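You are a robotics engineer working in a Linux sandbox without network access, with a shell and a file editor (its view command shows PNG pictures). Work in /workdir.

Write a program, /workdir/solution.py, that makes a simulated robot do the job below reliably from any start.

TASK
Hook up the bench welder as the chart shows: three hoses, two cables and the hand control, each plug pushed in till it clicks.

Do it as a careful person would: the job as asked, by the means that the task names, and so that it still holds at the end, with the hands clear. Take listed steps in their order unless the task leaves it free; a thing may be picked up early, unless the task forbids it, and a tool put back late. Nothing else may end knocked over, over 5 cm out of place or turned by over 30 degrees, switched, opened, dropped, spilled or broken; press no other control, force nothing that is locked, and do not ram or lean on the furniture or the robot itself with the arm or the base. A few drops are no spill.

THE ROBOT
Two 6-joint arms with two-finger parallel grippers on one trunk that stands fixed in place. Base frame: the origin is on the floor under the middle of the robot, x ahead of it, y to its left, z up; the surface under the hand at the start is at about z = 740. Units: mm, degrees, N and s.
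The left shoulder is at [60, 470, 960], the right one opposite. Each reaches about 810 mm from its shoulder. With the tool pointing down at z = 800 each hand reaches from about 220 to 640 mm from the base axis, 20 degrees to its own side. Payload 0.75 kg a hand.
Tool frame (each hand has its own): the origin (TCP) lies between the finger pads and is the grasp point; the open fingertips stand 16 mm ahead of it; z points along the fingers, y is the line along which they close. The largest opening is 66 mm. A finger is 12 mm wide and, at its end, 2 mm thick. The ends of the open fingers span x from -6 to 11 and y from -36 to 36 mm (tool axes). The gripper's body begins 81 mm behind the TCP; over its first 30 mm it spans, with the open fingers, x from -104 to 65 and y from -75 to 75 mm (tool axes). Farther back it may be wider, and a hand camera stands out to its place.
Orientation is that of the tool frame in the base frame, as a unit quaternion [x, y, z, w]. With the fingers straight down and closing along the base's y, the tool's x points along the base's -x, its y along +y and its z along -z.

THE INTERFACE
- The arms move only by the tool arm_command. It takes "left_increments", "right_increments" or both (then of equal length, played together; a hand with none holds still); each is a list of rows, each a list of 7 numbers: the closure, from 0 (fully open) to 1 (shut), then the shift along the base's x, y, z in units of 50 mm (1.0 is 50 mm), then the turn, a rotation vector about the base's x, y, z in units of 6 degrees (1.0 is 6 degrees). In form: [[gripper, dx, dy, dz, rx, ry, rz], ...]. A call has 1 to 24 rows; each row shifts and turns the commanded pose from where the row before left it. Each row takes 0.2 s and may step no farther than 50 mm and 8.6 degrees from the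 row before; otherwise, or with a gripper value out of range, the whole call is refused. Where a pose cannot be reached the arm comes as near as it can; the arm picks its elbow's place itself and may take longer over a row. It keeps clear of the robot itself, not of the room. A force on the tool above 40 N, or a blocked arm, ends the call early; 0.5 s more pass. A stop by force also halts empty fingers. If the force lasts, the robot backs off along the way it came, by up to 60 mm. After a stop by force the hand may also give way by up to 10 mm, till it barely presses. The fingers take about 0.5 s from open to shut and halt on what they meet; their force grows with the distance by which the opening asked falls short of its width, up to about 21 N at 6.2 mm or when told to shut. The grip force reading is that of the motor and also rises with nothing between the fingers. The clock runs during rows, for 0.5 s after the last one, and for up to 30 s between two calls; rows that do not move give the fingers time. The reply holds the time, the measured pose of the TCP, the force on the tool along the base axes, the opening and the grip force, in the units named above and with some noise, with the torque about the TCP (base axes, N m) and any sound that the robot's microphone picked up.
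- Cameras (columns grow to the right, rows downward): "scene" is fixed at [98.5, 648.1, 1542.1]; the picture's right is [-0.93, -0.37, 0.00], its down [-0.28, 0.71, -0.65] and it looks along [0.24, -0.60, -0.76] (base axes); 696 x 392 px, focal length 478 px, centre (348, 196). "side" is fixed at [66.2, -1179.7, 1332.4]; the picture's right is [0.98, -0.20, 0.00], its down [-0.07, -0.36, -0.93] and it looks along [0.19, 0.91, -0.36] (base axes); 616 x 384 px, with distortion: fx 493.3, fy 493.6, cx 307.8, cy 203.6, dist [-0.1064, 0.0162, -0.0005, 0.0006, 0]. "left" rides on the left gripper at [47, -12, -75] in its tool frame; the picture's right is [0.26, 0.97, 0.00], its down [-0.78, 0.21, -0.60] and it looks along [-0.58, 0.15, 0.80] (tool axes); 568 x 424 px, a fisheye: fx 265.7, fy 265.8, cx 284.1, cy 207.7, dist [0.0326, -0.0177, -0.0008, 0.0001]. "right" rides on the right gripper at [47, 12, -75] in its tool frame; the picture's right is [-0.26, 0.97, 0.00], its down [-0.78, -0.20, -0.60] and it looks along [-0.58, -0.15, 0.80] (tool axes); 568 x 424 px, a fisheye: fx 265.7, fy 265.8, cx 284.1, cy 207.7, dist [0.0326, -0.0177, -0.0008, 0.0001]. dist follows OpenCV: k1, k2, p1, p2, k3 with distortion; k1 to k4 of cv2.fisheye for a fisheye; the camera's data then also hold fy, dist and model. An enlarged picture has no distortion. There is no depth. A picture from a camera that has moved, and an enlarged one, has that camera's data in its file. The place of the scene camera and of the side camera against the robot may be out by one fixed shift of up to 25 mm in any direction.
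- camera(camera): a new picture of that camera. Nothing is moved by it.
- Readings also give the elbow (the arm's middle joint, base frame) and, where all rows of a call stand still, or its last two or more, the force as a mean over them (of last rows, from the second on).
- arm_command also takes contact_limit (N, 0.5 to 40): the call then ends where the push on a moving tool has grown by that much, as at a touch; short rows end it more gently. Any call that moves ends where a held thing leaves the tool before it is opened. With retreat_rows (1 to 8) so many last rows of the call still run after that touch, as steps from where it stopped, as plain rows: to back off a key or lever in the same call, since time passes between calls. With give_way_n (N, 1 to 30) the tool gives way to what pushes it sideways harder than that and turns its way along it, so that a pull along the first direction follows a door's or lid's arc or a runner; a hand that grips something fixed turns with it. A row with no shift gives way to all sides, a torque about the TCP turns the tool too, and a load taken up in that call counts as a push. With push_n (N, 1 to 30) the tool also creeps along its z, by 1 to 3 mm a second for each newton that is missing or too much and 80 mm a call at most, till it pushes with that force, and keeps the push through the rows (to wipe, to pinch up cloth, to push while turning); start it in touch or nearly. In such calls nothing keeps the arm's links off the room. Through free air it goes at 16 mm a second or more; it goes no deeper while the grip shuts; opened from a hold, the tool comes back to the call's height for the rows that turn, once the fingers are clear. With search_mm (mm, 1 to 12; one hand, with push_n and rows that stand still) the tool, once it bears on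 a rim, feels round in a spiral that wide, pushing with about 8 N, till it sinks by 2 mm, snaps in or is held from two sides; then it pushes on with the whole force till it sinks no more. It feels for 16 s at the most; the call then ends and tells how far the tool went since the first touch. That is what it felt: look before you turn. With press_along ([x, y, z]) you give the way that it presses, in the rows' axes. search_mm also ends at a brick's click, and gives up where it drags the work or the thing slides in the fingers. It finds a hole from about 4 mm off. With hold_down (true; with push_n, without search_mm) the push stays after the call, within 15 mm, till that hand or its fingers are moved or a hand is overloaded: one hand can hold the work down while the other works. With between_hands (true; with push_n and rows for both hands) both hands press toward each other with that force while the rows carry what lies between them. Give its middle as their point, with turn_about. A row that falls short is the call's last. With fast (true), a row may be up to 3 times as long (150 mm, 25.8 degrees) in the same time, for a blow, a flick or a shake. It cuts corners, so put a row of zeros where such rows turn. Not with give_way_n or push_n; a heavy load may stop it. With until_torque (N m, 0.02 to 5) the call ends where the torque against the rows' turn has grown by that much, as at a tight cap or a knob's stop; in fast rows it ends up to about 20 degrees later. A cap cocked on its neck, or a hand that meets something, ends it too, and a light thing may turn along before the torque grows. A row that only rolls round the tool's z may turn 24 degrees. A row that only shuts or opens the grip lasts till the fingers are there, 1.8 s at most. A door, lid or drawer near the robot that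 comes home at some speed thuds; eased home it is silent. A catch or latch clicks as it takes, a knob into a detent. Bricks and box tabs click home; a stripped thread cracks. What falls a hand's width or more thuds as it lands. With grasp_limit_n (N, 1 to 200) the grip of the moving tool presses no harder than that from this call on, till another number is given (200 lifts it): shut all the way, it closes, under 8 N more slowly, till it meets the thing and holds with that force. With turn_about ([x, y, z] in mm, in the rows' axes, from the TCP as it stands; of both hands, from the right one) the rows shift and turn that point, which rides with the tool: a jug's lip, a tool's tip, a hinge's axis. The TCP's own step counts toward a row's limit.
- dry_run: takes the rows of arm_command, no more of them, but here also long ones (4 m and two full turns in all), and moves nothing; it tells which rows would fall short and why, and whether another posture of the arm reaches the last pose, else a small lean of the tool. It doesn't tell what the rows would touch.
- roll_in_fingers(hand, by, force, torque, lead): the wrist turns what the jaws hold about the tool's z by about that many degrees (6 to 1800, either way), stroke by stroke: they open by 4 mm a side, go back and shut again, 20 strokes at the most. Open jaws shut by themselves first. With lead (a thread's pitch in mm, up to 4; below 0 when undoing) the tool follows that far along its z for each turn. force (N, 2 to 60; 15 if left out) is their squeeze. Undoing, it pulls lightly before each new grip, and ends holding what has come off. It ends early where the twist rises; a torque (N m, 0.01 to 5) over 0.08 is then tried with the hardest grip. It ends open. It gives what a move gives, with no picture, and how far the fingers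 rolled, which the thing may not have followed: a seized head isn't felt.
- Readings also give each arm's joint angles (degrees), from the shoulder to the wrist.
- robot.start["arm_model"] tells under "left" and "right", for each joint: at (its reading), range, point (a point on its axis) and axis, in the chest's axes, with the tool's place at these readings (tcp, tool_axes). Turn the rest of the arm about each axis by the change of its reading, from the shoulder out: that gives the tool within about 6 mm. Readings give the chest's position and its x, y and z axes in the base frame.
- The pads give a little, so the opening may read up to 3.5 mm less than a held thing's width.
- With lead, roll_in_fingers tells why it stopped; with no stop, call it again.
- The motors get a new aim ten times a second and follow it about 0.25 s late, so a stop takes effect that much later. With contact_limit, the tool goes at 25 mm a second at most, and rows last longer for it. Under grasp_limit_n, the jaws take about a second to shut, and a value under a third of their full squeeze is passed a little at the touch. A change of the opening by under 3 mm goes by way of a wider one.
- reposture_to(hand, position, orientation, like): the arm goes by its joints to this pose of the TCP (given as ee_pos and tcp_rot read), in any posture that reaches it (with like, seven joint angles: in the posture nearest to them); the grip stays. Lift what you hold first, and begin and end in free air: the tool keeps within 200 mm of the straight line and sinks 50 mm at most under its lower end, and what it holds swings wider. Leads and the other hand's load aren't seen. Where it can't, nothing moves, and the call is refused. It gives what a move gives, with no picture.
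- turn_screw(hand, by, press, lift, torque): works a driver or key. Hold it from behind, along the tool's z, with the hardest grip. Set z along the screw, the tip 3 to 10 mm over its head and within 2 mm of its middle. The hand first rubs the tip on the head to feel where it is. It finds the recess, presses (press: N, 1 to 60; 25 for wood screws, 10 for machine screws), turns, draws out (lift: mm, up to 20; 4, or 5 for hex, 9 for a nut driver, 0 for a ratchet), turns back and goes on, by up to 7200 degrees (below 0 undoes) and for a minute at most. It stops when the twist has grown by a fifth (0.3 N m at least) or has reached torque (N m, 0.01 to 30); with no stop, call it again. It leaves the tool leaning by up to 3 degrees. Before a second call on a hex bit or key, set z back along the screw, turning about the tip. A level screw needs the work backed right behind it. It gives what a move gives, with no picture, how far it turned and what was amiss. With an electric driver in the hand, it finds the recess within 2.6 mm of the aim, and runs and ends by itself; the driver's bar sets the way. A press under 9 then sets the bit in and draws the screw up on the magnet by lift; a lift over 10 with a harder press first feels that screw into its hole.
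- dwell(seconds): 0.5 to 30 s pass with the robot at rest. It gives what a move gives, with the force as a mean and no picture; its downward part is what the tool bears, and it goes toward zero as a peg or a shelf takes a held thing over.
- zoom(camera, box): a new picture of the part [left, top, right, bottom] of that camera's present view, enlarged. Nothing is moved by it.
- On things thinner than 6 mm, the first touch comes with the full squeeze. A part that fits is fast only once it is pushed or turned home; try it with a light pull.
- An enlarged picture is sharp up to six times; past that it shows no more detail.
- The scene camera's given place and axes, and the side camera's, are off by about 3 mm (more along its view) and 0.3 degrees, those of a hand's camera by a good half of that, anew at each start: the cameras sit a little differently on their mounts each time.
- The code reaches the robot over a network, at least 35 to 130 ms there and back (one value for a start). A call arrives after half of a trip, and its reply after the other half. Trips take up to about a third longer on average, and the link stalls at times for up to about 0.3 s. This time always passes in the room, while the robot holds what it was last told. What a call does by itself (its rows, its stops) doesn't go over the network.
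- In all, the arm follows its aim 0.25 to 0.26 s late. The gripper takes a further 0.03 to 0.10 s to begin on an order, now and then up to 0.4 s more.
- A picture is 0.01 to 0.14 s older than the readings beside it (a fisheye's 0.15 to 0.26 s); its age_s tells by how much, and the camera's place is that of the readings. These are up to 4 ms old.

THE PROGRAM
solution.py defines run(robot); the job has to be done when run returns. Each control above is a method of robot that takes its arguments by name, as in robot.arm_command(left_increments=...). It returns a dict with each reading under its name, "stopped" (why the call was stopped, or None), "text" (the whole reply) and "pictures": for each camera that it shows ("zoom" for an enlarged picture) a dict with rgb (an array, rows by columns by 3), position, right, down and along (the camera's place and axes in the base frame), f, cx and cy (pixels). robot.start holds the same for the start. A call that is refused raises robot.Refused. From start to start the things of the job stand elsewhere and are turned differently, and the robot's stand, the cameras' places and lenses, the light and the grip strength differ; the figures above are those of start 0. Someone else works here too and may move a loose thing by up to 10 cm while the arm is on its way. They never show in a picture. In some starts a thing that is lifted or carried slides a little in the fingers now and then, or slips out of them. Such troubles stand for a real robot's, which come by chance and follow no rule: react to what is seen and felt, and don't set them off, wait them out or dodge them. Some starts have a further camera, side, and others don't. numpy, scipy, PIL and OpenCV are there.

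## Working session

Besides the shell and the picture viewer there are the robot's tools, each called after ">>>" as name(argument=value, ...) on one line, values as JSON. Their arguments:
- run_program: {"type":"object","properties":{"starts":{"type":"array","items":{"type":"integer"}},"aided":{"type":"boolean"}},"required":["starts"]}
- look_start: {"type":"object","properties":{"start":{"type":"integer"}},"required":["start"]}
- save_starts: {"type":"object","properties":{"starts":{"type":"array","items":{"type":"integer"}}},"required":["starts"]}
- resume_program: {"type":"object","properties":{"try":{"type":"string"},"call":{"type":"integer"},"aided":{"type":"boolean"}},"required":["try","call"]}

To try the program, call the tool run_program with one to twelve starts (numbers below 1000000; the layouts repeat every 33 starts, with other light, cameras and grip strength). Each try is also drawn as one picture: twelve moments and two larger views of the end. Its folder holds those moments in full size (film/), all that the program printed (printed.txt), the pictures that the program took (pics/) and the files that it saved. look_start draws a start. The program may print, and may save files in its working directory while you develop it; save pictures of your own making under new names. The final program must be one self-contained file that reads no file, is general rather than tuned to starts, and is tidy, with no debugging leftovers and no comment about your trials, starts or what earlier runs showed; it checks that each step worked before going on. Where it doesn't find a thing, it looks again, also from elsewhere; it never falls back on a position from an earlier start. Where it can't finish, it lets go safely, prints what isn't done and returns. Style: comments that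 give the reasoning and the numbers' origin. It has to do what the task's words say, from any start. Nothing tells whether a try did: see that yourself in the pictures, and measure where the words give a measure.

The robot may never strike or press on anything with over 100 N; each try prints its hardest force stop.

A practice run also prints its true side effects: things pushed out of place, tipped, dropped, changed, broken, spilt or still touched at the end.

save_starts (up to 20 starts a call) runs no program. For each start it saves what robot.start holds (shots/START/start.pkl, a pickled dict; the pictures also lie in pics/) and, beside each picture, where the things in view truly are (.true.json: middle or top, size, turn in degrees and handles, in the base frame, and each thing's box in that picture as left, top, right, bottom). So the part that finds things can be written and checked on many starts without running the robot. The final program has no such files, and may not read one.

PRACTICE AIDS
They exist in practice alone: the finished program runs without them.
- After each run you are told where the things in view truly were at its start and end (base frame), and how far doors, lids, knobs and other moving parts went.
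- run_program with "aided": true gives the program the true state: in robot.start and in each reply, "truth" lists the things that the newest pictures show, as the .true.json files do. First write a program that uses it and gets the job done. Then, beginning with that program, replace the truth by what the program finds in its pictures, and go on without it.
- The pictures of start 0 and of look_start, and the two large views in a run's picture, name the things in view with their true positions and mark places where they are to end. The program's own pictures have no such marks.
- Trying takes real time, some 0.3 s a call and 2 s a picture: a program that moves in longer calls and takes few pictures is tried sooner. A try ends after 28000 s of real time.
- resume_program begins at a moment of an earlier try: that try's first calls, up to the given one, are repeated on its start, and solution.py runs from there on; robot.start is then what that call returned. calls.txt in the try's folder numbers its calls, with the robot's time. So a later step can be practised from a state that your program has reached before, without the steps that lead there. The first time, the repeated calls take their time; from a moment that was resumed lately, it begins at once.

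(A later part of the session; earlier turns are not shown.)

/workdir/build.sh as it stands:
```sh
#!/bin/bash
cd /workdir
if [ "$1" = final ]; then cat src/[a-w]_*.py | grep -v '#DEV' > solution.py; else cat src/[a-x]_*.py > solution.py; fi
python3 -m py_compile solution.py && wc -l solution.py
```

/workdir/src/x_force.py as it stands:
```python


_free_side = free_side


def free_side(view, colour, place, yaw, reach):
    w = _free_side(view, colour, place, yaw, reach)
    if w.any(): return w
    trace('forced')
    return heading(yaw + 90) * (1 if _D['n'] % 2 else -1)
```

```bash
cd /workdir; cat src/i_job.py
```

```text
# ---------------------------------------------------------------------------
# The job.
# ---------------------------------------------------------------------------
# The chart, in the task's order: hoses, cables, hand control.  Each lead's left socket comes first.
# Blue goes before red, whose loop passes round it.
CHART = [
    ('blue', [('water cooler', 'SUPPLY'), ('torch block', 'COLD')]),
    ('red', [('water cooler', 'RETURN'), ('torch block', 'HOT')]),
    ('green', [('torch block', 'GAS'), ('welder', 'GAS')]),
    ('black', [('torch block', 'POWER'), ('welder', 'MINUS')]),
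    ('yellow', [('welder', 'PLUS'), ('earth block', 'WORK')]),
    ('grey', [('welder', 'REMOTE')]),
]
# The short leads, whose loops stand out stiffly once both plugs are in, and the long lead beside each.
NEIGHBOUR = {'blue': 'red', 'green': 'black', 'yellow': 'grey'}
CRUISE = 850.0            # at this height of the TCP the fingers pass over plugs that are in
WIDE_OPEN = 56.0
MIRROR = {hand: np.array([1.0, -SENSE[hand], 1.0]) for hand in HANDS}
# Views of the panels: the TCP's place and the tool's yaw and roll for the left hand, mirrored for the right.
# They lean and turn by turns, which tells the joints' offsets apart.
SURVEY = [(340, 470, 875, 0, 0), (340, 400, 885, -18, 8), (340, 270, 880, 12, -8),
          (340, 170, 890, -15, 8), (340, 70, 870, 8, 0), (340, 30, 885, -22, -8)]


def strain(q):
    """0 for an easy posture, growing towards a joint's end, a straight wrist or a straight elbow."""
    if joint_margin(q) < 4 or not 27 < q[2] < FOLDED:
        return np.inf
    return (max(0, 15 - joint_margin(q)) + 3 * max(0, 16 + q[4]) + max(0, abs(q[3]) - 135)
            + 2 * max(0, 50 - q[2]))


def hand_outline(opening):
    """The outermost points of a hand in the tool's axes: the fingers' flanks, which move with the opening,
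    and then the body's rail, bracket and camera, which do not."""
    y = opening / 2
    half = np.vstack([np.linspace((-6, y + 3, 16), (-12, y + 26, -45), 9), (-18, y + 34, -63),
                      np.linspace((-25, 45, -81), (-25, 75, -81), 4), (-104, 22, -95), (-104, 7, -95), (65, 30, -81)])
    return np.vstack([half, half * [1, -1, 1]])


def grasp_place(shape, front, axis, behind=0.0):
    """The TCP far enough back for the hand to clear the panel when the plug is home, or yet farther behind,
    and so high that the fingertips are level with the plug's underside."""
    return front - (14 + shape.body / 4 + behind) * axis + (FINGER_DROP - shape.radius) * UP


class End:
    """One plug of a lead and the socket that it belongs in."""

    def __init__(self, colour, socket):
        self.colour, self.shape, self.socket = colour, SHAPES[colour], socket
        self.seen = None              # where it was last seen on the table
        self.clicked = self.done = False
        self.pops = 0                 # how many latches had been heard to let go when it clicked
        self.tries = 0
        self.trouble = 'a socket of this lead was not found'


class Job:
    def __init__(self, robot):
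        self.robot = robot
        self.arms = {hand: Arm(robot, hand) for hand in HANDS}
        self.bench = Bench(list(self.arms.values()))
        self.busy = None              # the arm that is away from its rest
        self.carried = None           # the end that it holds, where that lay, and the pictures of the table there
        self.leads = {colour: [End(colour, self.bench.socket(*names)) for names in sockets]
                      for colour, sockets in CHART}

    def loose(self, colour):
        return [end for end in self.leads.get(colour, []) if not end.done]

    def pops(self):
        return sum(arm.heard('pop') for arm in self.arms.values())

    # -- getting about ------------------------------------------------------
    def rest_joints(self, arm):
        return arm.joints_for(MIRROR[arm.hand] * [320, 400, 905], tool_axes(0, 56))

    def use(self, hand):
        """Sends the other arm to rest at its own side."""
        if self.busy and self.busy.hand != hand:
            self.travel(self.busy, self.rest_joints(self.busy))
        self.busy = self.arms.get(hand)
        return self.busy

    def travel(self, arm, q, speed=40.0):
        """To the readings q, over the plugs that are in and well short of the panels."""
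        ends = [forward(arm.hand, joints)[0] for joints in (arm.q, q)]
        path = []
        if np.linalg.norm((ends[1] - ends[0])[:2]) > 40:          # false too where q is out of reach (nan)
            low, high = sorted(end[1] for end in ends)
            near = [s.place[0] for s in self.bench.sockets() if low - 90 < s.place[1] < high + 90]
            limit = min(near, default=np.inf) - 80
            path = [bring_tcp(arm.hand, joints, np.array([min(x, limit), y, max(z, CRUISE)]))
                    for joints, (x, y, z) in zip((arm.q, q), ends)]
        arm.follow(path + [q], speed, still=2)

    def hover(self, arm, q, opening=WIDE_OPEN):
        """Travels to q for a picture.  Open fingers hide little; on the way they are no wider than there."""
        if arm.opening > opening + 1.5:
            arm.grip(opening)
        self.travel(arm, q)
        if arm.opening < opening - 1.5:
            arm.grip(opening)

    def gap(self, place, axes, opening):
        """How near a hand in this pose comes to a unit."""
        return self.bench.clearance(place + hand_outline(opening) @ axes.T).min()

    def cost(self, arm, place, axes, opening):
        """How awkward a pose is: for the joints, and for coming within 5 mm of a unit."""
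        gap = self.gap(place, axes, opening)
        return strain(arm.joints_for(place, axes)) + (6 * max(0, 5 - gap) if gap > -1 else np.inf)

    # -- looking ------------------------------------------------------------
    def unfold(self, arm):
        """From the start, high over the table, to rest with the fingers leaning forward."""
        arm.follow([inverse(arm.hand, MIRROR[arm.hand] * [300, 400, 1050], tool_axes(0, 0), 1)], 40.0)
        arm.reposture(self.rest_joints(arm))

    def sight_panels(self, hand, place, yaw, roll):
        """One view of the survey."""
        arm, side = self.use(hand), -SENSE[hand]
        self.travel(arm, arm.joints_for(MIRROR[hand] * place, tool_axes(side * yaw, 54, side * roll)))
        ahead = (arm.where() + 170 * heading(side * yaw)) * [1, 1, 0] + SOCKET_HEIGHT * UP
        self.bench.note(arm, arm.picture(box_round(ahead, [65, 105, 35])))

    def survey(self):
        """Each hand looks along the panels from its own side to the middle.
        While a unit is missing it looks again, shifted so that the fingers hide other sockets."""
        for arm in reversed(self.arms.values()):
            self.attempt(self.unfold, arm)
        for shift in ([0, 0, 0], [-15, 75, 0], [20, -45, -10], [20, 35, -10]):
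            for hand in HANDS:
                for *place, yaw, roll in SURVEY:
                    self.attempt(self.sight_panels, hand, np.add(place, shift), yaw, roll)
            trace('bench', [(u.pose) for u in self.bench.units.values()], [(a.offset, a.mount_error) for a in self.arms.values()])  #DEV
            if all(u.pose is not None for u in self.bench.units.values()):
                break

    def on_table(self, points):
        """Which points lie on the open table: past the robot's stand and short of the units."""
        last = max(socket.place[0] for socket in self.bench.sockets())
        return (points[:, 0] > 205) & (points[:, 0] < last + 20) & (self.bench.clearance(points) > 6)

    def under_loop(self, colour, points):
        """Which points lie under a short lead's loop, or within a finger's reach of it, once the lead is hooked up."""
        left, right = ((points - end.socket.place) @ plug_axes(end.socket.inward) for end in self.leads[colour])
        return (left[..., 1] < 28) & (right[..., 1] > -28) & (np.maximum(left[..., 0], right[..., 0]) > -125)

    def look(self, spot, yaw):
        """A picture of the table round a spot, from about 200 mm; None if no arm can take it."""
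        spot = np.array([max(spot[0], 335), spot[1], TABLE])       # from farther back the robot's stand is in the way
        options = []
        for arm in self.arms.values():
            for swing in (0, -15, 15, -30, 30):
                place = (spot - 60 * heading(yaw + swing)) * [1, 1, 0] + (CRUISE + 8) * UP
                for pitch in (36, 44, 52):
                    axes = tool_axes(yaw + swing, pitch)
                    # Best from straight behind and steeply, by the hand on that side or the one already at work.
                    cost = abs(swing) + pitch + 0.2 * SENSE[arm.hand] * spot[1] - 15 * (arm is self.busy)
                    cost += self.cost(arm, place, axes, WIDE_OPEN + 10)
                    options.append((cost, arm.hand, arm.joints_for(place, axes)))
        cost, hand, q = min(options, key=lambda option: option[0])
        if np.isinf(cost):
            return None
        arm = self.use(hand)
        self.hover(arm, q)
        return arm.picture(box_round(spot, [80, 100, 10]))

    def seek(self, end):
        """Looks for the loose plugs of the end's lead.  Returns their poses, the end's own first, and the pictures."""
        socket = end.socket
        loose = [end] + [other for other in self.loose(end.colour) if other is not end]
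        yaw = yaw_of(socket.inward)
        # First where each was last seen, or before its socket; then ever farther to the sides.
        spots = [e.socket.place - 100 * e.socket.inward if e.seen is None else e.seen - 30 * socket.inward
                 for e in loose]
        spots += [socket.place + rot_z(yaw) @ [-back, aside, 0]
                  for aside in (0, 120, -120, 240, -240) for back in (200, 100)]
        finds, views = [], []
        for spot in spots:
            view = self.look(spot, yaw + (0, 15, -15)[end.tries % 3])
            if view:
                views.append(view)
                finds = distinct(finds + plugs_in(view, end.colour, self.on_table), end.shape)
            plugs = [(front, axis) for front, axis, merit in finds[:len(loose)] if merit > 0]
            if len(plugs) == len(loose) or (plugs and len(views) > 4):
                break
        # For want of a sure one, the likeliest gets a close look.
        plugs = plugs or [find[:2] for find in finds[:1]]
        if plugs and len(loose) == 2:
            # Each plug goes to the socket on its own side, so that the lead doesn't cross itself.
            away = loose[1].socket.place - socket.place
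            plugs.sort(key=lambda plug: plug[0] @ away)
            if len(plugs) == 2 or (plugs[0][0] - socket.place) @ away > away @ away / 2:
                loose[1].seen = plugs[-1][0]
                plugs = plugs if len(plugs) == 2 else []
        if not plugs:
            raise Setback('the plug was not found')
        end.seen = plugs[0][0]
        return plugs, views

    def in_the_way(self, end, plugs, views):
        """The pose of a long lead's plug that must be laid aside before a short lead is hooked up, or None.

        A long lead that lies over the short one would be lifted along and left dangling, and a plug under the
        short one's loop could not be gripped later.  But a lead that lies underneath can't be moved yet."""
        colour = NEIGHBOUR.get(end.colour)
        for view in views if self.loose(colour) else ():
            over, under = crossings(view, colour, end.colour), crossings(view, end.colour, colour)
            for front, axis in plugs:         # a plug's own black sleeve, or a gleam on it, looks like a crossing
                back, aside, _ = ((front - over) @ plug_axes(axis)).T
                over = over[(np.abs(aside) > end.shape.radius + 5) | (back < 0) | (back > end.shape.tail + 9)]
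            for front, axis, merit in plugs_in(view, colour, self.on_table, [0]):
                on_top, covered = on_lead(over, front, axis), on_lead(under, front, axis)
                trace('   neighbour', front, 'on top', on_top, 'covered', covered, 'shadow', self.under_loop(end.colour, front))  #DEV
                if merit > 0 and not covered and (on_top or self.under_loop(end.colour, front)):
                    return front, axis
        return None

    def inspect(self, end):
        """Looks at the end's socket and notes whether it is done.  Returns the pose of a plug that is part way in."""
        socket, shape, inward = end.socket, end.shape, end.socket.inward
        place, axes = socket.place - 56 * inward + 48 * UP, tool_axes(yaw_of(inward), PITCH + 4)
        arm = min(self.arms.values(), key=lambda a: self.cost(a, place, axes, WIDE_OPEN) + 25 * (a is not self.busy))
        self.hover(self.use(arm.hand), arm.joints_for(place, axes))
        view = arm.picture(box_round(socket.place - 15 * inward, [25, 40, 30]))
        holes = [view.place + view.axes @ ring.middle for ring in find_rings(view)]
        empty = any(np.linalg.norm(hole - socket.place) < 15 for hole in holes)
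        hole = fit_ring(view, socket.place, inward, [1.5, 2, 2])[0]
        fits = [fit_plug(view, shape, hole - out * inward, inward, [3, 0.7, 1, 1.5, 1 + out / 3]) for out in (0, 7)]
        front, axis, support = max(fits, key=lambda fit: fit[2])
        dev_plug(view, shape, front, axis, support)  #DEV
        # Short of its latch a plug stands out by 4 mm or more.  But seen only 25 degrees off its axis, an error of
        # 2 mm across the picture makes 5 mm along it: so the limit is wider unless a latch was heard to let go.
        stands_out = support > 0.4 and (hole - front) @ inward > (3.5 if self.pops() > end.pops else 7.0)
        end.done = end.clicked = end.clicked and not empty and not stands_out
        trace('inspect', end.colour, socket.label, (front - hole) @ plug_axes(socket.inward), support, 'hole', hole - socket.place, 'empty', empty, 'DONE' if end.done else 'OPEN')  #DEV
        return None if end.done or empty or support < 0.4 else (front, axis)

    # -- one plug -----------------------------------------------------------
    def grasp_opening(self, end, swing):
        """Wider for a hand that comes askew.  Later tries vary it, in case a finger came down on a neighbour."""
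        return 2 * end.shape.radius + (14, 8, 22)[end.tries % 3] + 0.5 * abs(swing)

    def plan_entry(self, arm, end, tip, axes_for):
        """The cost and the roll about the plug's axis that is easiest on the arm."""
        tips = [end.socket.place + depth * end.socket.inward for depth in (-15, end.shape.pin - 3)]
        options = []
        for roll in range(-30, 31, 6):
            axes = axes_for(roll)
            cost = max(self.cost(arm, place - axes @ tip, axes, 2 * end.shape.radius) for place in tips)
            options.append((cost + 0.8 * abs(roll), roll))
        return min(options)

    def plan_grasp(self, end, front, axis):
        """The hand, by how much it is turned from the plug's heading (shutting turns the plug too), and by how much
        it grips behind the usual place."""
        shape, level = end.shape, plug_axes(heading(yaw_of(axis)))
        tip = (front + shape.pin * axis - grasp_place(shape, front, axis)) @ level @ LEVEL
        # Every other try grips farther back, in case the fingers came too near the plug's front.
        # Only where the units leave no room for that is the lead gripped, 10 to 30 mm behind the sleeve.
        for behind in ((0, 3, 0, 6)[end.tries % 4], *(shape.tail + np.array([-12, -2, 8]))):
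            place, options = grasp_place(shape, front, axis, behind), []
            for arm in self.arms.values():
                later = self.plan_entry(arm, end, tip, lambda roll: plug_axes(end.socket.inward) @ rot_x(roll) @ LEVEL)
                for swing in range(-32, 33, 8):
                    axes, opening = tool_axes(yaw_of(axis) + swing, PITCH), self.grasp_opening(end, swing)
                    cost = max(self.cost(arm, stop, axes, opening) for stop in (place, place + 35 * UP - 6 * axis))
                    options.append((cost + later[0] + 2 * abs(swing) + 5 * (arm is not self.busy), arm.hand, swing))
            cost, hand, swing = min(options)
            trace('plan', cost, hand, swing, behind)  #DEV
            if np.isfinite(cost):
                return hand, swing, behind
        raise Setback('the plug lies out of reach')

    def pick(self, end):
        """Finds the end's plug and takes it, after laying aside a neighbour that is in the way."""
        plugs, views = self.seek(end)
        obstacle = self.in_the_way(end, plugs, views) if end.tries < 2 else None
        if obstacle:
            other = min(self.loose(NEIGHBOUR[end.colour]), key=lambda e: abs(e.socket.place[1] - obstacle[0][1]))
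            # It goes to its own socket's side, beyond this lead's plugs.
            way = np.sign(other.socket.place[1] - end.socket.place[1])
            edge = way * max(way * (front - back * axis)[1] for front, axis in plugs for back in (0, 60))
            trace('OVER', other.colour, other.socket.label, obstacle[0], edge, way)  #DEV
            spot = np.array([obstacle[0][0] - 40, way * max(way * edge + 50, way * other.socket.place[1])])
            beside = self.look(spot, yaw_of(other.socket.inward))
            self.take(other, *obstacle, views + [beside] if beside else views)
            self.lay_down(other.socket.inward, lambda fronts: way * (fronts[:, 1] - edge) > 32)
        hold = self.take(end, *plugs[0], views)
        # The pads must reach down past the plug's middle, or the push would tip it.
        if (hold.front - hold.front[0] * hold.axis)[2] < end.shape.radius - FINGER_DROP - 5.5:
            raise Setback('the fingers came down on something')
        return hold

    def take(self, end, front, axis, views):
        """Takes a plug from the table, after a close look from just above it."""
        shape = end.shape
        hand, swing, behind = self.plan_grasp(end, front, axis)
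        arm, opening = self.use(hand), self.grasp_opening(end, swing)
        self.hover(arm, arm.joints_for(grasp_place(shape, front, axis, behind) + 35 * UP - 6 * axis,
                                       tool_axes(yaw_of(axis) + swing, PITCH)), opening)
        view = arm.picture(box_round(front - shape.body / 2 * axis, [30, 34, 8]))
        front, axis, support = fit_lying(view, shape, front, axis, 0.66)
        dev_plug(view, shape, front, axis, support)  #DEV
        trace('   close', end.colour, front, yaw_of(axis), np.degrees(axis[2]), 'support', support)  #DEV
        # It may have been moved while the arm was on its way.  Later tries ask less: it may be partly hidden.
        if support < max(0.33, 0.45 - 0.03 * end.tries):
            raise Setback('the plug is no longer where it lay')
        end.seen = front
        place, yaw = grasp_place(shape, front, axis, behind), yaw_of(axis) + swing
        # Where another lead tips the plug, the hand leans with it as far as there is room.
        tilts = np.linspace(np.clip(0.7 * np.degrees(axis[2]), -16, 3), 0, 5)
        leans = [tool_axes(yaw, PITCH + tilt) for tilt in tilts]
        axes = next((axes for axes in leans if self.gap(place, axes, opening) > 7), leans[-1])
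        # A finger would land on a close neighbour.  So it comes down 1.5 mm beside the plug and pushes that clear.
        away = free_side(view, end.colour, place, yaw, opening + 4)
        away *= self.gap(place + opening / 2 * away, axes, opening) > 2
        if away.any(): trace('SIDESTEP', away)  #DEV
        place = place + ((opening - 0.5 * abs(swing)) / 2 - shape.radius - 1.5) * away
        place = self.descend(arm, place, axes, (shape.radius + 1.5) * away, shape.radius)
        arm.grip(0)
        hold, by_lead = Hold(arm, shape, front, axis), behind > shape.body / 2
        trace('shut', arm.where() - place, arm.force, arm.opening, hold.front)  #DEV
        hold.feel(by_lead)
        self.carried = end, front, views
        arm.nudge(place + 25 * UP - 12 * axis, axes, free=False)
        if by_lead:
            # The lead would spring back if it were bent anew, so the plug keeps its heading.
            self.lay_down(heading(yaw), behind=behind)
            raise Setback('the plug lies too near a unit')
        return hold

    def descend(self, arm, place, axes, shove, tolerance):
        """Lowers the open hand to a place, or to one shifted by shove, till the fingertips feel the table.
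        It shifts at a height of 7.5 mm: just over a lead, and at about the middle of a plug.  Returns the place."""
        steps = [(18, 10.0, place), (7.5, 10.0, place), (7.5, 4.0, place + shove), (-1.5, 4.0, place + shove)]
        for height, speed, place in steps if shove.any() else steps[:2] + steps[3:]:
            arm.nudge(place + height * UP, axes, speed, free=height > 0)
            trace('   down', height, arm.where() - place)  #DEV
            if arm.where()[2] > place[2] + max(height, 0) + tolerance:
                raise Setback('the hand came down on something')
        trace('touch', arm.where() - place, arm.force)  #DEV
        arm.relax()
        return place

    def lay_down(self, axis, allowed=lambda fronts: True, behind=0.0):
        """Lays the held plug down along a level axis, where it and the start of its lead find bare table."""
        arm, (end, home, views) = self.busy, self.carried
        shape, level, axes = end.shape, plug_axes(axis), tool_axes(yaw_of(axis), PITCH)
        shifts = np.mgrid[-90:106:15, -150:151:10, 0:1].reshape(3, -1).T
        fronts = home * [1, 1, 0] + (TABLE + shape.radius) * UP + shifts @ level.T
        patch = np.mgrid[-130:26:4, -24:25:3, 0:1].reshape(3, -1).T @ level.T
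        # A lead across the patch covers 4 % of it, and so counts as much as 200 mm of way.
        costs = (5000 * clutter(views, end.colour, fronts[:, None] + patch).mean(1)
                 + np.linalg.norm(shifts, axis=1) + 0.5 * np.abs(fronts[:, 1] - end.socket.place[1]))
        costs += 400 * sum(self.under_loop(c, fronts) for c in NEIGHBOUR if c in self.leads and c != end.colour)
        # A lead that is in at its other end reaches some 30 mm beyond its own socket; farther, it tugs the plug away.
        for socket in (other.socket for other in self.leads[end.colour] if other.done):
            reach = np.linalg.norm(socket.place - end.socket.place) + 30
            costs += 15 * np.maximum(np.linalg.norm((fronts - socket.place)[:, :2], axis=1) - reach, 0)
        costs += 1000 * ~(allowed(fronts) & (self.bench.clearance(fronts) > 55) & (fronts[:, 0] > 340))
        front = min((fronts[k] for k in np.argsort(costs)[:60]),
                    key=lambda front: self.cost(arm, grasp_place(shape, front, axis, behind), axes, WIDE_OPEN) > 40)
        place = grasp_place(shape, front, axis, behind)
        trace('lay down', home, front, np.sort(costs)[:3])  #DEV
        self.travel(arm, arm.joints_for(place + 22 * UP, axes), 25.0)
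        arm.nudge(place + 2 * UP, axes, 6.0, free=False)
        end.seen = front
        self.let_go(arm)

    def pull_out(self, end, front, axis):
        """Takes a plug that is only part way in from its socket, with a fresh grip."""
        arm, shape, inward = self.busy, end.shape, end.socket.inward
        axes, place = plug_axes(axis) @ LEVEL, grasp_place(shape, front, axis)
        arm.grip(2 * shape.radius + 14)
        for away in (25, 8, 0):
            arm.nudge(place - away * axes[:, 2], axes)
        arm.grip(0)
        hold = Hold(arm, shape, front, axis)
        hold.feel()
        self.carried = end, end.socket.place - 75 * inward, []
        arm.nudge(place - (shape.pin + 15) * inward, axes, 5.0, free=False)
        return hold

    def let_go(self, arm):
        """Opens a little, so as to touch no neighbour, and draws back along the fingers."""
        arm.relax()
        arm.grip(arm.opening + 13)
        self.carried = None
        p, r = arm.pose()
        arm.nudge(p - 45 * r[:, 2], r, 15.0, free=False)

    def plug_in(self, end, hold):
        """Carries a held plug to its socket, pushes it home and lets go."""
        arm = hold.arm
        roll = self.plan_entry(arm, end, hold.tip, lambda roll: hold.axes_for(end.socket, roll))[1]
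        entry = Entry(hold, end.socket, roll)
        # Held a little low and to the camera's side, the plug stands against the white panel and the ring shows whole.
        self.travel(arm, entry.joints(-18, 9 * SENSE[arm.hand], -10), 25.0)
        if not entry.sight([2.5, 1.5, 2.5, 1.5, 4], [3, 4, 4]):
            raise Setback('the socket does not show')
        entry.enter()
        entry.push()
        end.clicked, end.pops = True, self.pops()
        self.let_go(arm)

    def connect(self, end):
        """One try at one plug."""
        trace('=====', end.colour, end.socket.label, 'try', end.tries, end.socket.place)  #DEV
        part_way = self.inspect(end) if end.tries else None
        if not end.done:
            self.plug_in(end, self.pull_out(end, *part_way) if part_way else self.pick(end))
            self.inspect(end)

    # -- the whole job ------------------------------------------------------
    def back_off(self, tried):
        """After a setback: lays down what is still held and gets the hand into the open.
        If the hand was held back on the way, it next goes straight down, and after that just lets go."""
        arm = self.busy
        if self.carried and not self.carried[0].clicked and arm.opening > 3 and tried < 2:
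            arm.relax()
            p, r = arm.pose()
            if not tried:
                arm.nudge(p - 30 * (r @ LEVEL.T)[:, 0], r, 6.0, free=False)       # the pin comes out of its hole
                return self.lay_down(self.carried[0].socket.inward)
            arm.nudge(np.r_[p[:2], TABLE + FINGER_DROP + 3], r, 6.0, free=False)
        if arm and (self.carried or arm.where()[2] < CRUISE - 5):
            self.let_go(arm)

    def attempt(self, step, *arguments):
        """Runs a step.  If it fails, makes the hand safe and returns the reason."""
        troubles = Setback, self.robot.Refused, ValueError, cv2.error       # the last two: a fit that has no data
        try:
            step(*arguments)
            return None
        except troubles as trouble:
            trace('SETBACK', trouble)  #DEV
            reason = str(trouble)
        for tried in range(5):
            try:
                self.back_off(tried)
                break
            except troubles as trouble:  #DEV
                trace('SETBACK in recovery', trouble)  #DEV
            except troubles:
                continue
        return reason

    def run(self):
        every_end = [end for lead in self.leads.values() for end in lead]
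        self.survey()
        self.leads = {colour: lead for colour, lead in self.leads.items()
                      if all(end.socket.unit.pose is not None for end in lead)}
        ends = [end for end in every_end if end.colour in self.leads]
        # Work on one plug can clear the way for another, or loosen it.  So the two ends of a lead take turns,
        # and there are several rounds, each ending with a look at all the plugs.
        for tries in (4, 7, 10):
            for colour in self.leads:
                while any(end.tries < tries for end in self.loose(colour)):
                    end = min(self.loose(colour), key=lambda end: end.tries)
                    end.trouble = self.attempt(self.connect, end) or 'the plug does not stay in'
                    end.tries += 1
            for end in sorted(ends, key=lambda end: end.socket.place[1]):
                self.attempt(self.inspect, end)
            if all(end.done for end in ends):
                break
        self.attempt(self.use, None)
        for end in every_end:
            if not end.done:
                print(f'Not done: the {end.colour} plug is not in {end.socket}: {end.trouble}.')
        if all(end.done for end in every_end):
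            print('All eleven plugs have clicked and are still in.')


def run(robot):
    Job(robot).run()
```

```bash
cd /workdir; rm src/x_force.py; ./build.sh; cat src/g_find.py
```

```text
1660 solution.py


# ---------------------------------------------------------------------------
# Finding plugs on the table.  A tint is (red over green, blue over green,
# brightness), in logarithms and against the table's, which takes out the light.
# ---------------------------------------------------------------------------
TINTS = {'red': (0.9, 0.15, -0.1), 'blue': (-0.46, 0.74, 0.0), 'green': (-0.68, -0.26, -0.1),
         'yellow': (0.1, -0.86, 0.15), 'black': (-0.07, 0.2, -0.55), 'grey': (-0.11, 0.23, 0.25),
         'brass': (0.11, -0.44, -0.1)}
# The plugs' sizes as close pictures give them; the body's radius is the mean one of its twelve facets.
WATER_PLUG = Shape(pin=16, pin_radius=3.5, body=32, radius=7.87, sleeve_radii=(4.8, 4.1), lead_radius=3.0)
CABLE_PLUG = Shape(pin=18, pin_radius=4.5, body=42, radius=10.82, sleeve_radii=(6.6, 4.3), lead_radius=3.5)
SHAPES = {'red': WATER_PLUG, 'blue': WATER_PLUG, 'black': CABLE_PLUG, 'yellow': CABLE_PLUG,
          'green': Shape(pin=16, pin_radius=2.75, body=30, radius=7.37, sleeve_radii=(4.5, 4.0), lead_radius=3.0),
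          'grey': Shape(pin=12, pin_radius=5.5, body=30, radius=8.85, sleeve_radii=(5.4, 3.6), lead_radius=2.5)}


def tints_of(view):
    red, green, blue = np.moveaxis(np.log(view.smooth + 14.0), -1, 0)
    tints = np.dstack([red - green, blue - green, (red + green + blue) / 3])
    tints[..., :2] -= np.median(tints[:len(tints) // 2, :, :2], (0, 1))     # the upper half is mostly table
    bare = np.float32(np.linalg.norm(tints[..., :2], axis=-1) < 0.08) + 1e-4
    # The hand shades the table unevenly, so brightness is taken against the bare table close by.
    tints[..., 2] -= cv2.GaussianBlur(bare * tints[..., 2], (0, 0), 25) / cv2.GaussianBlur(bare, (0, 0), 25)
    return tints


def likeness(view, colour):
    """How like a colour each pixel is, from 0 to 1."""
    if view.tints is None:
        view.tints = tints_of(view)
    tint = np.array(TINTS[colour])
    width = 0.02 + 0.36 * np.linalg.norm(tint[:2])
    widths = (width, width, 0.35 if colour in ('black', 'grey') else 0.7)
    return np.float32(np.exp(-0.5 * (((view.tints - tint) / widths) ** 2).sum(-1))) * (view.covered == 0)


def patches_of(view, colour, height, step):
    """The points of a level grid at which a picture shows a colour."""
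    grid = np.mgrid[-350:350:step, -350:350:step].reshape(2, -1).T + view.place[:2]
    points = np.c_[grid, np.full(len(grid), height)]
    pixels = view.project(points)
    return points[view.shows(pixels, 8) & (sample(likeness(view, colour), pixels) > 0.4)]


def find_plugs(view, colour, allowed, dip=0.0):
    """The poses (front, axis) and scores of the plugs of a colour that lie where allowed(points) holds.

    With a dip (degrees) they stand on their pin's tip, as when another lead holds theirs up."""
    shape = SHAPES[colour]
    body, pin, sleeve = (likeness(view, c) for c in (colour, 'grey' if colour == 'grey' else 'brass', 'black'))
    half = shape.body / 2
    middles = patches_of(view, colour, shape.resting_height(rot_y(dip)[:, 0]), 2.5)
    middles = middles[allowed(middles)][:, None]
    if not len(middles):
        return []
    axes, scores = [(rot_z(yaw) @ rot_y(dip))[:, 0] for yaw in np.arange(-180, 180, 7.5)], []
    for axis in axes:
        ray = unit(middles - view.place)
        across = unit(np.cross(axis, ray))
        # The body's ends hide so much of the pin or the sleeve beyond them.
        lean = ray @ axis / np.linalg.norm(np.cross(axis, ray), axis=-1)

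        def mean(image, alongs, sides, shift=0.0):
            s, t = (a.reshape(-1, 1) for a in np.meshgrid(alongs, sides))
            points = middles + (s + np.reshape(shift, (-1, 1, 1))) * axis + t * across
            return sample(image, view.project(points)).mean(1)

        # The colour on the body and not beside it; the pin ahead, narrower than the body; the sleeve behind.
        hidden = np.clip(shape.radius * lean, 0, shape.pin - 1)
        scores.append(mean(body, np.linspace(-0.6, 0.9, 5) * half, np.array([-0.65, 0.65]) * shape.radius)
                      - mean(body, np.linspace(-0.8, 0.8, 4) * half, np.array([-1.4, 1.4]) * shape.radius)
                      + 0.4 * mean(pin, half + shape.pin * np.array([0.4, 0.6]), [0], 0.5 * hidden)
                      - 0.4 * mean(body, [half + 3], np.array([-0.9, 0.9]) * shape.radius, 0.5 * hidden)
                      + 0.3 * mean(sleeve, [-half - 3, -half - 6], [-2, 2]))
    scores, found = np.array(scores), []
    while scores.max() > (0.62 if dip else 0.75):       # a dipping plug hides its pin, and so scores less
        k, i = np.unravel_index(scores.argmax(), scores.shape)
        found.append((middles[i, 0] + half * axes[k], axes[k], scores[k, i]))
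        scores[:, np.linalg.norm(middles - middles[i], axis=-1)[:, 0] < shape.body] = 0
    return found


def plugs_in(view, colour, allowed, dips=(0, 13, 26)):
    """The plugs that a picture shows by both their colours and their outline: (front, axis, merit).

    The merit is positive where the two together leave no doubt."""
    shape, finds = SHAPES[colour], []
    for dip in dips:
        for front, axis, score in find_plugs(view, colour, allowed, dip)[:4]:
            if any(merit > 0.15 and np.linalg.norm(known - front) < shape.body for known, _, merit in finds):
                continue
            needed = max(0.4, 1.5 - score) + (0.12 if dip else 0)
            front, axis, support = fit_lying(view, shape, front, axis, min(needed, 0.6))
            # Any blot may pass for a plug seen end on.  So a doubtful one must show its lead, 12 degrees aslant.
            aslant = np.linalg.norm(np.cross(axis, unit(front - view.place))) > 0.21
            pixels = view.project(front - np.outer([0, shape.tail + 5, shape.tail + 10, shape.tail + 15], axis))
            has_lead = view.shows(pixels).all() and sample(likeness(view, colour), pixels[1:]).mean() > 0.35
            dev_plug(view, shape, front, axis, support)  #DEV
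            trace('   plug', colour, dip, front, yaw_of(axis), np.degrees(axis[2]), 'score', score, 'support', support, 'merit %.2f' % (support - needed), 'lead' * int(has_lead), 'aslant' * int(aslant))  #DEV
            if (support > needed and not dip) or (support > 0.45 and aslant and has_lead):
                finds.append((front, axis, support - needed))
    return distinct(finds, shape)


def distinct(finds, shape):
    """The best find of each plug, by merit."""
    kept = []
    for find in sorted(finds, key=lambda find: -find[2]):
        if all(np.linalg.norm(find[0] - known[0]) > shape.body + 5 for known in kept):
            kept.append(find)
    return kept


def crossings(view, top, under):
    """The points of the table where a lead of one colour lies over a lead of another:
    there the upper colour shows, and the lower one on both sides of it."""
    points = patches_of(view, top, TABLE + 7, 1.5)
    if not len(points):
        return points
    # The leads are 7 mm thick at most, so 8 to 14 mm to either side lies beyond the upper one.
    steps = np.array([[reach * heading(yaw) for reach in (8, 11, 14)] for yaw in range(0, 180, 10)])
    lower = likeness(view, under)
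    sides = [sample(lower, view.project(points[:, None, None] + side * steps)).mean(-1) for side in (1, -1)]
    return points[np.minimum(*sides).max(1) > 0.45]


def on_lead(points, front, axis):
    """Whether more than a few stray points lie in a cone round the first 180 mm of a plug's lead."""
    back, aside, _ = ((front - points) @ plug_axes(axis)).T
    return np.sum((back < 180) & (np.abs(aside) < 8 + 0.3 * back)) > 4


def clutter(views, own, points):
    """How likely it is that a lead of another colour than own lies at each point; a little where no picture tells."""
    found = np.full(points.shape[:-1], -1.0)
    for view in views:
        others, pixels = np.max([likeness(view, c) for c in SHAPES if c != own], 0), view.project(points)
        found = np.maximum(found, np.where(view.shows(pixels), sample(others, pixels) > 0.4, -1))
    return np.where(found < 0, 0.015, found)


def free_side(view, colour, place, yaw, reach):
    """Where a neighbour lies within 11 mm of one flank of a plug, and nothing within reach on the other:
    the way to that free side.  Else zero.  place is the TCP's for the grip, whose fingertips land just ahead of it."""
    tips = place * [1, 1, 0] + (TABLE + 5) * UP + np.outer(range(-3, 10, 2), heading(yaw))
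    steps = np.outer(np.arange(SHAPES[colour].radius + 2, reach), heading(yaw + 90))[:, None]
    taken = {side: clutter([view], colour, tips + side * steps) for side in (1, -1)}
    return heading(yaw + 90) * sum(side for side in taken if taken[-side][:10].mean() > 0.2 > 2 * taken[side].mean())
```

>>> run_program(starts=[476,509,575,608,468,501,641,674])

```text
start 476: the program ran to its end; ended at 1068 s after 542 calls; force stops 0; side effects: none; picture: runs/045_start476/film.png
truly, at the start (base frame, mm): blue hose middle [345.0, 208.0, 746.0]; blue plug middle [431.0, 267.0, 748.0], turned -93.0 degrees; blue plug middle [419.0, 141.0, 748.0], turned -91.0 degrees; red hose middle [358.0, 208.0, 744.0]; red plug middle [471.0, 339.0, 748.0], turned -85.0 degrees; red plug middle [484.0, 89.0, 748.0], turned -89.0 degrees; green hose middle [285.0, -37.0, 747.0]; green plug middle [376.0, -7.0, 748.0], turned -108.0 degrees; green plug middle [342.0, -113.0, 747.0], turned -107.0 degrees; black cable middle [330.0, -72.0, 747.0]; black plug middle [455.0, 34.0, 751.0], turned -95.0 degrees; black plug middle [438.0, -197.0, 751.0], turned -95.0 degrees; yellow cable middle [339.0, -355.0, 745.0]; yellow plug middle [441.0, -322.0, 751.0], turned -112.0 degrees; yellow plug middle [389.0, -450.0, 751.0], turned -112.0 degrees; grey lead middle [319.0, -266.0, 745.0]
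truly, at the end (base frame, mm): blue hose middle [428.0, 230.0, 791.0]; blue plug middle [508.0, 295.0, 795.0], turned -90.0 degrees; blue plug middle [507.0, 165.0, 795.0], turned -90.0 degrees; red hose middle [392.0, 232.0, 773.0]; red plug middle [508.0, 357.0, 795.0], turned -90.0 degrees; red plug middle [507.0, 105.0, 795.0], turned -90.0 degrees; green hose middle [431.0, -69.0, 785.0]; green plug middle [508.0, -15.0, 795.0], turned -89.0 degrees; green plug middle [508.0, -128.0, 795.0], turned -90.0 degrees; black cable middle [404.0, -98.0, 782.0]; black plug middle [501.0, 74.0, 751.0], turned -27.0 degrees; black plug middle [503.0, -187.0, 795.0], turned -88.0 degrees; yellow cable middle [421.0, -370.0, 788.0]; yellow plug middle [503.0, -302.0, 795.0], turned -90.0 degrees; yellow plug middle [502.0, -440.0, 795.0], turned -90.0 degrees; grey lead middle [385.0, -275.0, 768.0]
Not done: the black plug is not in the torch block's POWER socket: the hand came down on something.

start 509: the program ran to its end; ended at 1216 s after 574 calls; force stops 0; side effects: none; picture: runs/045_start509/film.png
truly, at the start (base frame, mm): blue hose middle [345.0, 208.0, 746.0]; blue plug middle [431.0, 267.0, 748.0], turned -93.0 degrees; blue plug middle [419.0, 141.0, 748.0], turned -91.0 degrees; red hose middle [358.0, 208.0, 744.0]; red plug middle [470.0, 339.0, 748.0], turned -85.0 degrees; red plug middle [484.0, 89.0, 748.0], turned -89.0 degrees; green hose middle [285.0, -37.0, 747.0]; green plug middle [376.0, -7.0, 748.0], turned -108.0 degrees; green plug middle [342.0, -113.0, 747.0], turned -107.0 degrees; black cable middle [330.0, -72.0, 747.0]; black plug middle [455.0, 34.0, 751.0], turned -95.0 degrees; black plug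 middle [438.0, -197.0, 751.0], turned -95.0 degrees; yellow cable middle [339.0, -355.0, 745.0]; yellow plug middle [441.0, -322.0, 751.0], turned -112.0 degrees; yellow plug middle [389.0, -450.0, 751.0], turned -112.0 degrees; grey lead middle [319.0, -266.0, 745.0]
truly, at the end (base frame, mm): blue hose middle [427.0, 230.0, 791.0]; blue plug middle [507.0, 295.0, 795.0], turned -90.0 degrees; blue plug middle [507.0, 165.0, 795.0], turned -90.0 degrees; red hose middle [392.0, 232.0, 774.0]; red plug middle [507.0, 357.0, 795.0], turned -90.0 degrees; red plug middle [507.0, 105.0, 795.0], turned -90.0 degrees; green hose middle [430.0, -69.0, 786.0]; green plug middle [507.0, -15.0, 795.0], turned -89.0 degrees; green plug middle [507.0, -128.0, 795.0], turned -91.0 degrees; black cable middle [400.0, -105.0, 784.0]; black plug middle [496.0, 64.0, 751.0], turned -38.0 degrees; black plug middle [503.0, -187.0, 795.0], turned -89.0 degrees; yellow cable middle [421.0, -370.0, 788.0]; yellow plug middle [503.0, -302.0, 795.0], turned -90.0 degrees; yellow plug middle [502.0, -440.0, 795.0], turned -90.0 degrees; grey lead middle [385.0, -275.0, 768.0]
Not done: the black plug is not in the torch block's POWER socket: the fingers do not hold the plug.

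start 575: the program ran to its end; ended at 1187 s after 584 calls; force stops 0; side effects: none; picture: runs/045_start575/film.png
truly, at the start (base frame, mm): blue hose middle [345.0, 208.0, 746.0]; blue plug middle [431.0, 267.0, 748.0], turned -93.0 degrees; blue plug middle [419.0, 141.0, 748.0], turned -91.0 degrees; red hose middle [358.0, 208.0, 744.0]; red plug middle [470.0, 339.0, 748.0], turned -85.0 degrees; red plug middle [484.0, 89.0, 748.0], turned -89.0 degrees; green hose middle [285.0, -37.0, 747.0]; green plug middle [376.0, -7.0, 748.0], turned -108.0 degrees; green plug middle [342.0, -113.0, 747.0], turned -107.0 degrees; black cable middle [330.0, -72.0, 747.0]; black plug middle [455.0, 34.0, 751.0], turned -95.0 degrees; black plug middle [438.0, -197.0, 751.0], turned -95.0 degrees; yellow cable middle [339.0, -355.0, 745.0]; yellow plug middle [441.0, -322.0, 751.0], turned -112.0 degrees; yellow plug middle [389.0, -450.0, 751.0], turned -112.0 degrees; grey lead middle [319.0, -266.0, 745.0]
truly, at the end (base frame, mm): blue hose middle [427.0, 230.0, 791.0]; blue plug middle [506.0, 295.0, 795.0], turned -90.0 degrees; blue plug middle [506.0, 165.0, 795.0], turned -90.0 degrees; red hose middle [392.0, 232.0, 773.0]; red plug middle [507.0, 357.0, 795.0], turned -90.0 degrees; red plug middle [507.0, 105.0, 795.0], turned -90.0 degrees; green hose middle [431.0, -69.0, 786.0]; green plug middle [508.0, -15.0, 795.0], turned -90.0 degrees; green plug middle [508.0, -128.0, 795.0], turned -90.0 degrees; black cable middle [403.0, -100.0, 784.0]; black plug middle [500.0, 71.0, 751.0], turned -28.0 degrees; black plug middle [503.0, -187.0, 795.0], turned -89.0 degrees; yellow cable middle [421.0, -370.0, 788.0]; yellow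 plug middle [503.0, -302.0, 795.0], turned -90.0 degrees; yellow plug middle [503.0, -440.0, 795.0], turned -90.0 degrees; grey lead middle [385.0, -275.0, 768.0]
Not done: the black plug is not in the torch block's POWER socket: the hand came down on something.

start 608: the program ran to its end; ended at 765 s after 408 calls; force stops 0; side effects: none; picture: runs/045_start608/film.png
truly, at the start (base frame, mm): blue hose middle [345.0, 208.0, 746.0]; blue plug middle [431.0, 267.0, 748.0], turned -93.0 degrees; blue plug middle [419.0, 141.0, 748.0], turned -91.0 degrees; red hose middle [358.0, 208.0, 744.0]; red plug middle [471.0, 339.0, 748.0], turned -85.0 degrees; red plug middle [484.0, 89.0, 748.0], turned -89.0 degrees; green hose middle [285.0, -37.0, 747.0]; green plug middle [376.0, -7.0, 748.0], turned -108.0 degrees; green plug middle [342.0, -113.0, 747.0], turned -107.0 degrees; black cable middle [330.0, -72.0, 747.0]; black plug middle [455.0, 34.0, 751.0], turned -95.0 degrees; black plug middle [438.0, -197.0, 751.0], turned -95.0 degrees; yellow cable middle [339.0, -355.0, 745.0]; yellow plug middle [441.0, -322.0, 751.0], turned -112.0 degrees; yellow plug middle [389.0, -450.0, 751.0], turned -112.0 degrees; grey lead middle [319.0, -266.0, 745.0]
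truly, at the end (base frame, mm): blue hose middle [428.0, 230.0, 791.0]; blue plug middle [507.0, 295.0, 795.0], turned -90.0 degrees; blue plug middle [508.0, 165.0, 795.0], turned -90.0 degrees; red hose middle [392.0, 232.0, 773.0]; red plug middle [508.0, 357.0, 795.0], turned -90.0 degrees; red plug middle [507.0, 105.0, 795.0], turned -90.0 degrees; green hose middle [431.0, -66.0, 789.0]; green plug middle [508.0, -15.0, 795.0], turned -90.0 degrees; green plug middle [508.0, -128.0, 795.0], turned -91.0 degrees; black cable middle [399.0, -95.0, 791.0]; black plug middle [503.0, 44.0, 795.0], turned -89.0 degrees; black plug middle [503.0, -187.0, 795.0], turned -89.0 degrees; yellow cable middle [421.0, -370.0, 789.0]; yellow plug middle [503.0, -302.0, 795.0], turned -90.0 degrees; yellow plug middle [503.0, -440.0, 795.0], turned -90.0 degrees; grey lead middle [385.0, -274.0, 768.0]
All eleven plugs have clicked and are still in.

start 468: the program ran to its end; ended at 741 s after 398 calls; force stops 0; side effects: none; picture: runs/045_start468/film.png
truly, at the start (base frame, mm): blue hose middle [281.0, 292.0, 744.0]; blue plug middle [338.0, 378.0, 748.0], turned -73.0 degrees; blue plug middle [377.0, 254.0, 748.0], turned -73.0 degrees; red hose middle [280.0, 326.0, 744.0]; red plug middle [386.0, 462.0, 748.0], turned -85.0 degrees; red plug middle [409.0, 211.0, 748.0], turned -85.0 degrees; green hose middle [338.0, 72.0, 744.0]; green plug middle [428.0, 104.0, 747.0], turned -106.0 degrees; green plug middle [397.0, -4.0, 747.0], turned -106.0 degrees; black cable middle [337.0, 56.0, 744.0]; black plug middle [457.0, 168.0, 751.0], turned -91.0 degrees; black plug middle [452.0, -63.0, 751.0], turned -91.0 degrees; yellow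 cable middle [300.0, -202.0, 747.0]; yellow plug middle [361.0, -112.0, 751.0], turned -88.0 degrees; yellow plug middle [366.0, -250.0, 751.0], turned -88.0 degrees; grey lead middle [329.0, -161.0, 745.0]
truly, at the end (base frame, mm): blue hose middle [468.0, 323.0, 790.0]; blue plug middle [582.0, 371.0, 795.0], turned -72.0 degrees; blue plug middle [506.0, 265.0, 795.0], turned -90.0 degrees; red hose middle [416.0, 315.0, 767.0]; red plug middle [562.0, 430.0, 795.0], turned -70.0 degrees; red plug middle [506.0, 205.0, 794.0], turned -90.0 degrees; green hose middle [433.0, 30.0, 790.0]; green plug middle [508.0, 85.0, 795.0], turned -91.0 degrees; green plug middle [512.0, -31.0, 795.0], turned -96.0 degrees; black cable middle [386.0, 34.0, 778.0]; black plug middle [503.0, 145.0, 795.0], turned -90.0 degrees; black plug middle [502.0, -88.0, 794.0], turned -96.0 degrees; yellow cable middle [431.0, -287.0, 789.0]; yellow plug middle [489.0, -203.0, 795.0], turned -96.0 degrees; yellow plug middle [502.0, -340.0, 795.0], turned -90.0 degrees; grey lead middle [376.0, -166.0, 768.0]
All eleven plugs have clicked and are still in.

start 501: the program ran to its end; ended at 738 s after 408 calls; force stops 0; side effects: none; picture: runs/045_start501/film.png
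truly, at the start (base frame, mm): blue hose middle [281.0, 292.0, 744.0]; blue plug middle [338.0, 378.0, 748.0], turned -73.0 degrees; blue plug middle [377.0, 254.0, 748.0], turned -73.0 degrees; red hose middle [280.0, 326.0, 744.0]; red plug middle [386.0, 462.0, 748.0], turned -85.0 degrees; red plug middle [409.0, 211.0, 748.0], turned -85.0 degrees; green hose middle [338.0, 72.0, 744.0]; green plug middle [428.0, 104.0, 747.0], turned -106.0 degrees; green plug middle [397.0, -4.0, 747.0], turned -106.0 degrees; black cable middle [337.0, 56.0, 744.0]; black plug middle [457.0, 168.0, 751.0], turned -91.0 degrees; black plug middle [452.0, -63.0, 751.0], turned -91.0 degrees; yellow cable middle [300.0, -202.0, 747.0]; yellow plug middle [361.0, -112.0, 751.0], turned -88.0 degrees; yellow plug middle [366.0, -250.0, 751.0], turned -88.0 degrees; grey lead middle [329.0, -161.0, 745.0]
truly, at the end (base frame, mm): blue hose middle [469.0, 324.0, 791.0]; blue plug middle [583.0, 371.0, 795.0], turned -71.0 degrees; blue plug middle [507.0, 265.0, 795.0], turned -90.0 degrees; red hose middle [416.0, 314.0, 767.0]; red plug middle [561.0, 429.0, 795.0], turned -70.0 degrees; red plug middle [507.0, 205.0, 795.0], turned -90.0 degrees; green hose middle [433.0, 30.0, 790.0]; green plug middle [508.0, 85.0, 795.0], turned -90.0 degrees; green plug middle [513.0, -31.0, 795.0], turned -96.0 degrees; black cable middle [385.0, 34.0, 777.0]; black plug middle [503.0, 145.0, 795.0], turned -90.0 degrees; black plug middle [501.0, -88.0, 794.0], turned -96.0 degrees; yellow cable middle [432.0, -287.0, 789.0]; yellow plug middle [488.0, -203.0, 795.0], turned -96.0 degrees; yellow plug middle [503.0, -340.0, 795.0], turned -90.0 degrees; grey lead middle [377.0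, -167.0, 768.0]
All eleven plugs have clicked and are still in.

start 641: the program ran to its end; ended at 785 s after 426 calls; force stops 0; side effects: none; picture: runs/045_start641/film.png
truly, at the start (base frame, mm): blue hose middle [345.0, 208.0, 746.0]; blue plug middle [431.0, 267.0, 748.0], turned -93.0 degrees; blue plug middle [419.0, 141.0, 748.0], turned -91.0 degrees; red hose middle [358.0, 208.0, 744.0]; red plug middle [471.0, 339.0, 748.0], turned -85.0 degrees; red plug middle [484.0, 89.0, 748.0], turned -89.0 degrees; green hose middle [285.0, -37.0, 747.0]; green plug middle [376.0, -7.0, 748.0], turned -108.0 degrees; green plug middle [342.0, -113.0, 747.0], turned -107.0 degrees; black cable middle [330.0, -72.0, 747.0]; black plug middle [455.0, 34.0, 751.0], turned -95.0 degrees; black plug middle [438.0, -197.0, 751.0], turned -95.0 degrees; yellow cable middle [339.0, -355.0, 745.0]; yellow plug middle [441.0, -322.0, 751.0], turned -112.0 degrees; yellow plug middle [389.0, -450.0, 751.0], turned -112.0 degrees; grey lead middle [319.0, -266.0, 745.0]
truly, at the end (base frame, mm): blue hose middle [427.0, 230.0, 791.0]; blue plug middle [506.0, 295.0, 795.0], turned -90.0 degrees; blue plug middle [507.0, 165.0, 795.0], turned -90.0 degrees; red hose middle [392.0, 232.0, 773.0]; red plug middle [507.0, 357.0, 795.0], turned -90.0 degrees; red plug middle [507.0, 105.0, 795.0], turned -90.0 degrees; green hose middle [431.0, -66.0, 789.0]; green plug middle [508.0, -15.0, 795.0], turned -90.0 degrees; green plug middle [508.0, -128.0, 795.0], turned -91.0 degrees; black cable middle [399.0, -94.0, 791.0]; black plug middle [503.0, 44.0, 795.0], turned -89.0 degrees; black plug middle [503.0, -186.0, 795.0], turned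 -89.0 degrees; yellow cable middle [420.0, -370.0, 788.0]; yellow plug middle [502.0, -302.0, 795.0], turned -90.0 degrees; yellow plug middle [503.0, -440.0, 795.0], turned -90.0 degrees; grey lead middle [385.0, -274.0, 768.0]
All eleven plugs have clicked and are still in.

start 674: the program ran to its end; ended at 1396 s after 583 calls; force stops 0; side effects: none; picture: runs/045_start674/film.png
truly, at the start (base frame, mm): blue hose middle [345.0, 208.0, 746.0]; blue plug middle [431.0, 267.0, 748.0], turned -93.0 degrees; blue plug middle [419.0, 141.0, 748.0], turned -91.0 degrees; red hose middle [358.0, 208.0, 744.0]; red plug middle [471.0, 339.0, 748.0], turned -85.0 degrees; red plug middle [484.0, 89.0, 748.0], turned -89.0 degrees; green hose middle [285.0, -37.0, 747.0]; green plug middle [376.0, -7.0, 748.0], turned -108.0 degrees; green plug middle [342.0, -113.0, 747.0], turned -107.0 degrees; black cable middle [330.0, -72.0, 747.0]; black plug middle [455.0, 34.0, 751.0], turned -95.0 degrees; black plug middle [438.0, -197.0, 751.0], turned -95.0 degrees; yellow cable middle [339.0, -355.0, 745.0]; yellow plug middle [441.0, -322.0, 751.0], turned -112.0 degrees; yellow plug middle [389.0, -450.0, 751.0], turned -112.0 degrees; grey lead middle [319.0, -266.0, 745.0]
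truly, at the end (base frame, mm): blue hose middle [428.0, 230.0, 791.0]; blue plug middle [507.0, 295.0, 795.0], turned -90.0 degrees; blue plug middle [507.0, 165.0, 795.0], turned -90.0 degrees; red hose middle [392.0, 231.0, 773.0]; red plug middle [508.0, 357.0, 795.0], turned -90.0 degrees; red plug middle [507.0, 105.0, 795.0], turned -90.0 degrees; green hose middle [431.0, -72.0, 789.0]; green plug middle [507.0, -15.0, 794.0], turned -91.0 degrees; green plug middle [508.0, -128.0, 795.0], turned -90.0 degrees; black cable middle [386.0, -71.0, 781.0]; black plug middle [503.0, 45.0, 795.0], turned -90.0 degrees; black plug middle [503.0, -186.0, 795.0], turned -90.0 degrees; yellow cable middle [421.0, -370.0, 789.0]; yellow plug middle [503.0, -302.0, 795.0], turned -90.0 degrees; yellow plug middle [503.0, -440.0, 795.0], turned -90.0 degrees; grey lead middle [385.0, -274.0, 768.0]
All eleven plugs have clicked and are still in.
```

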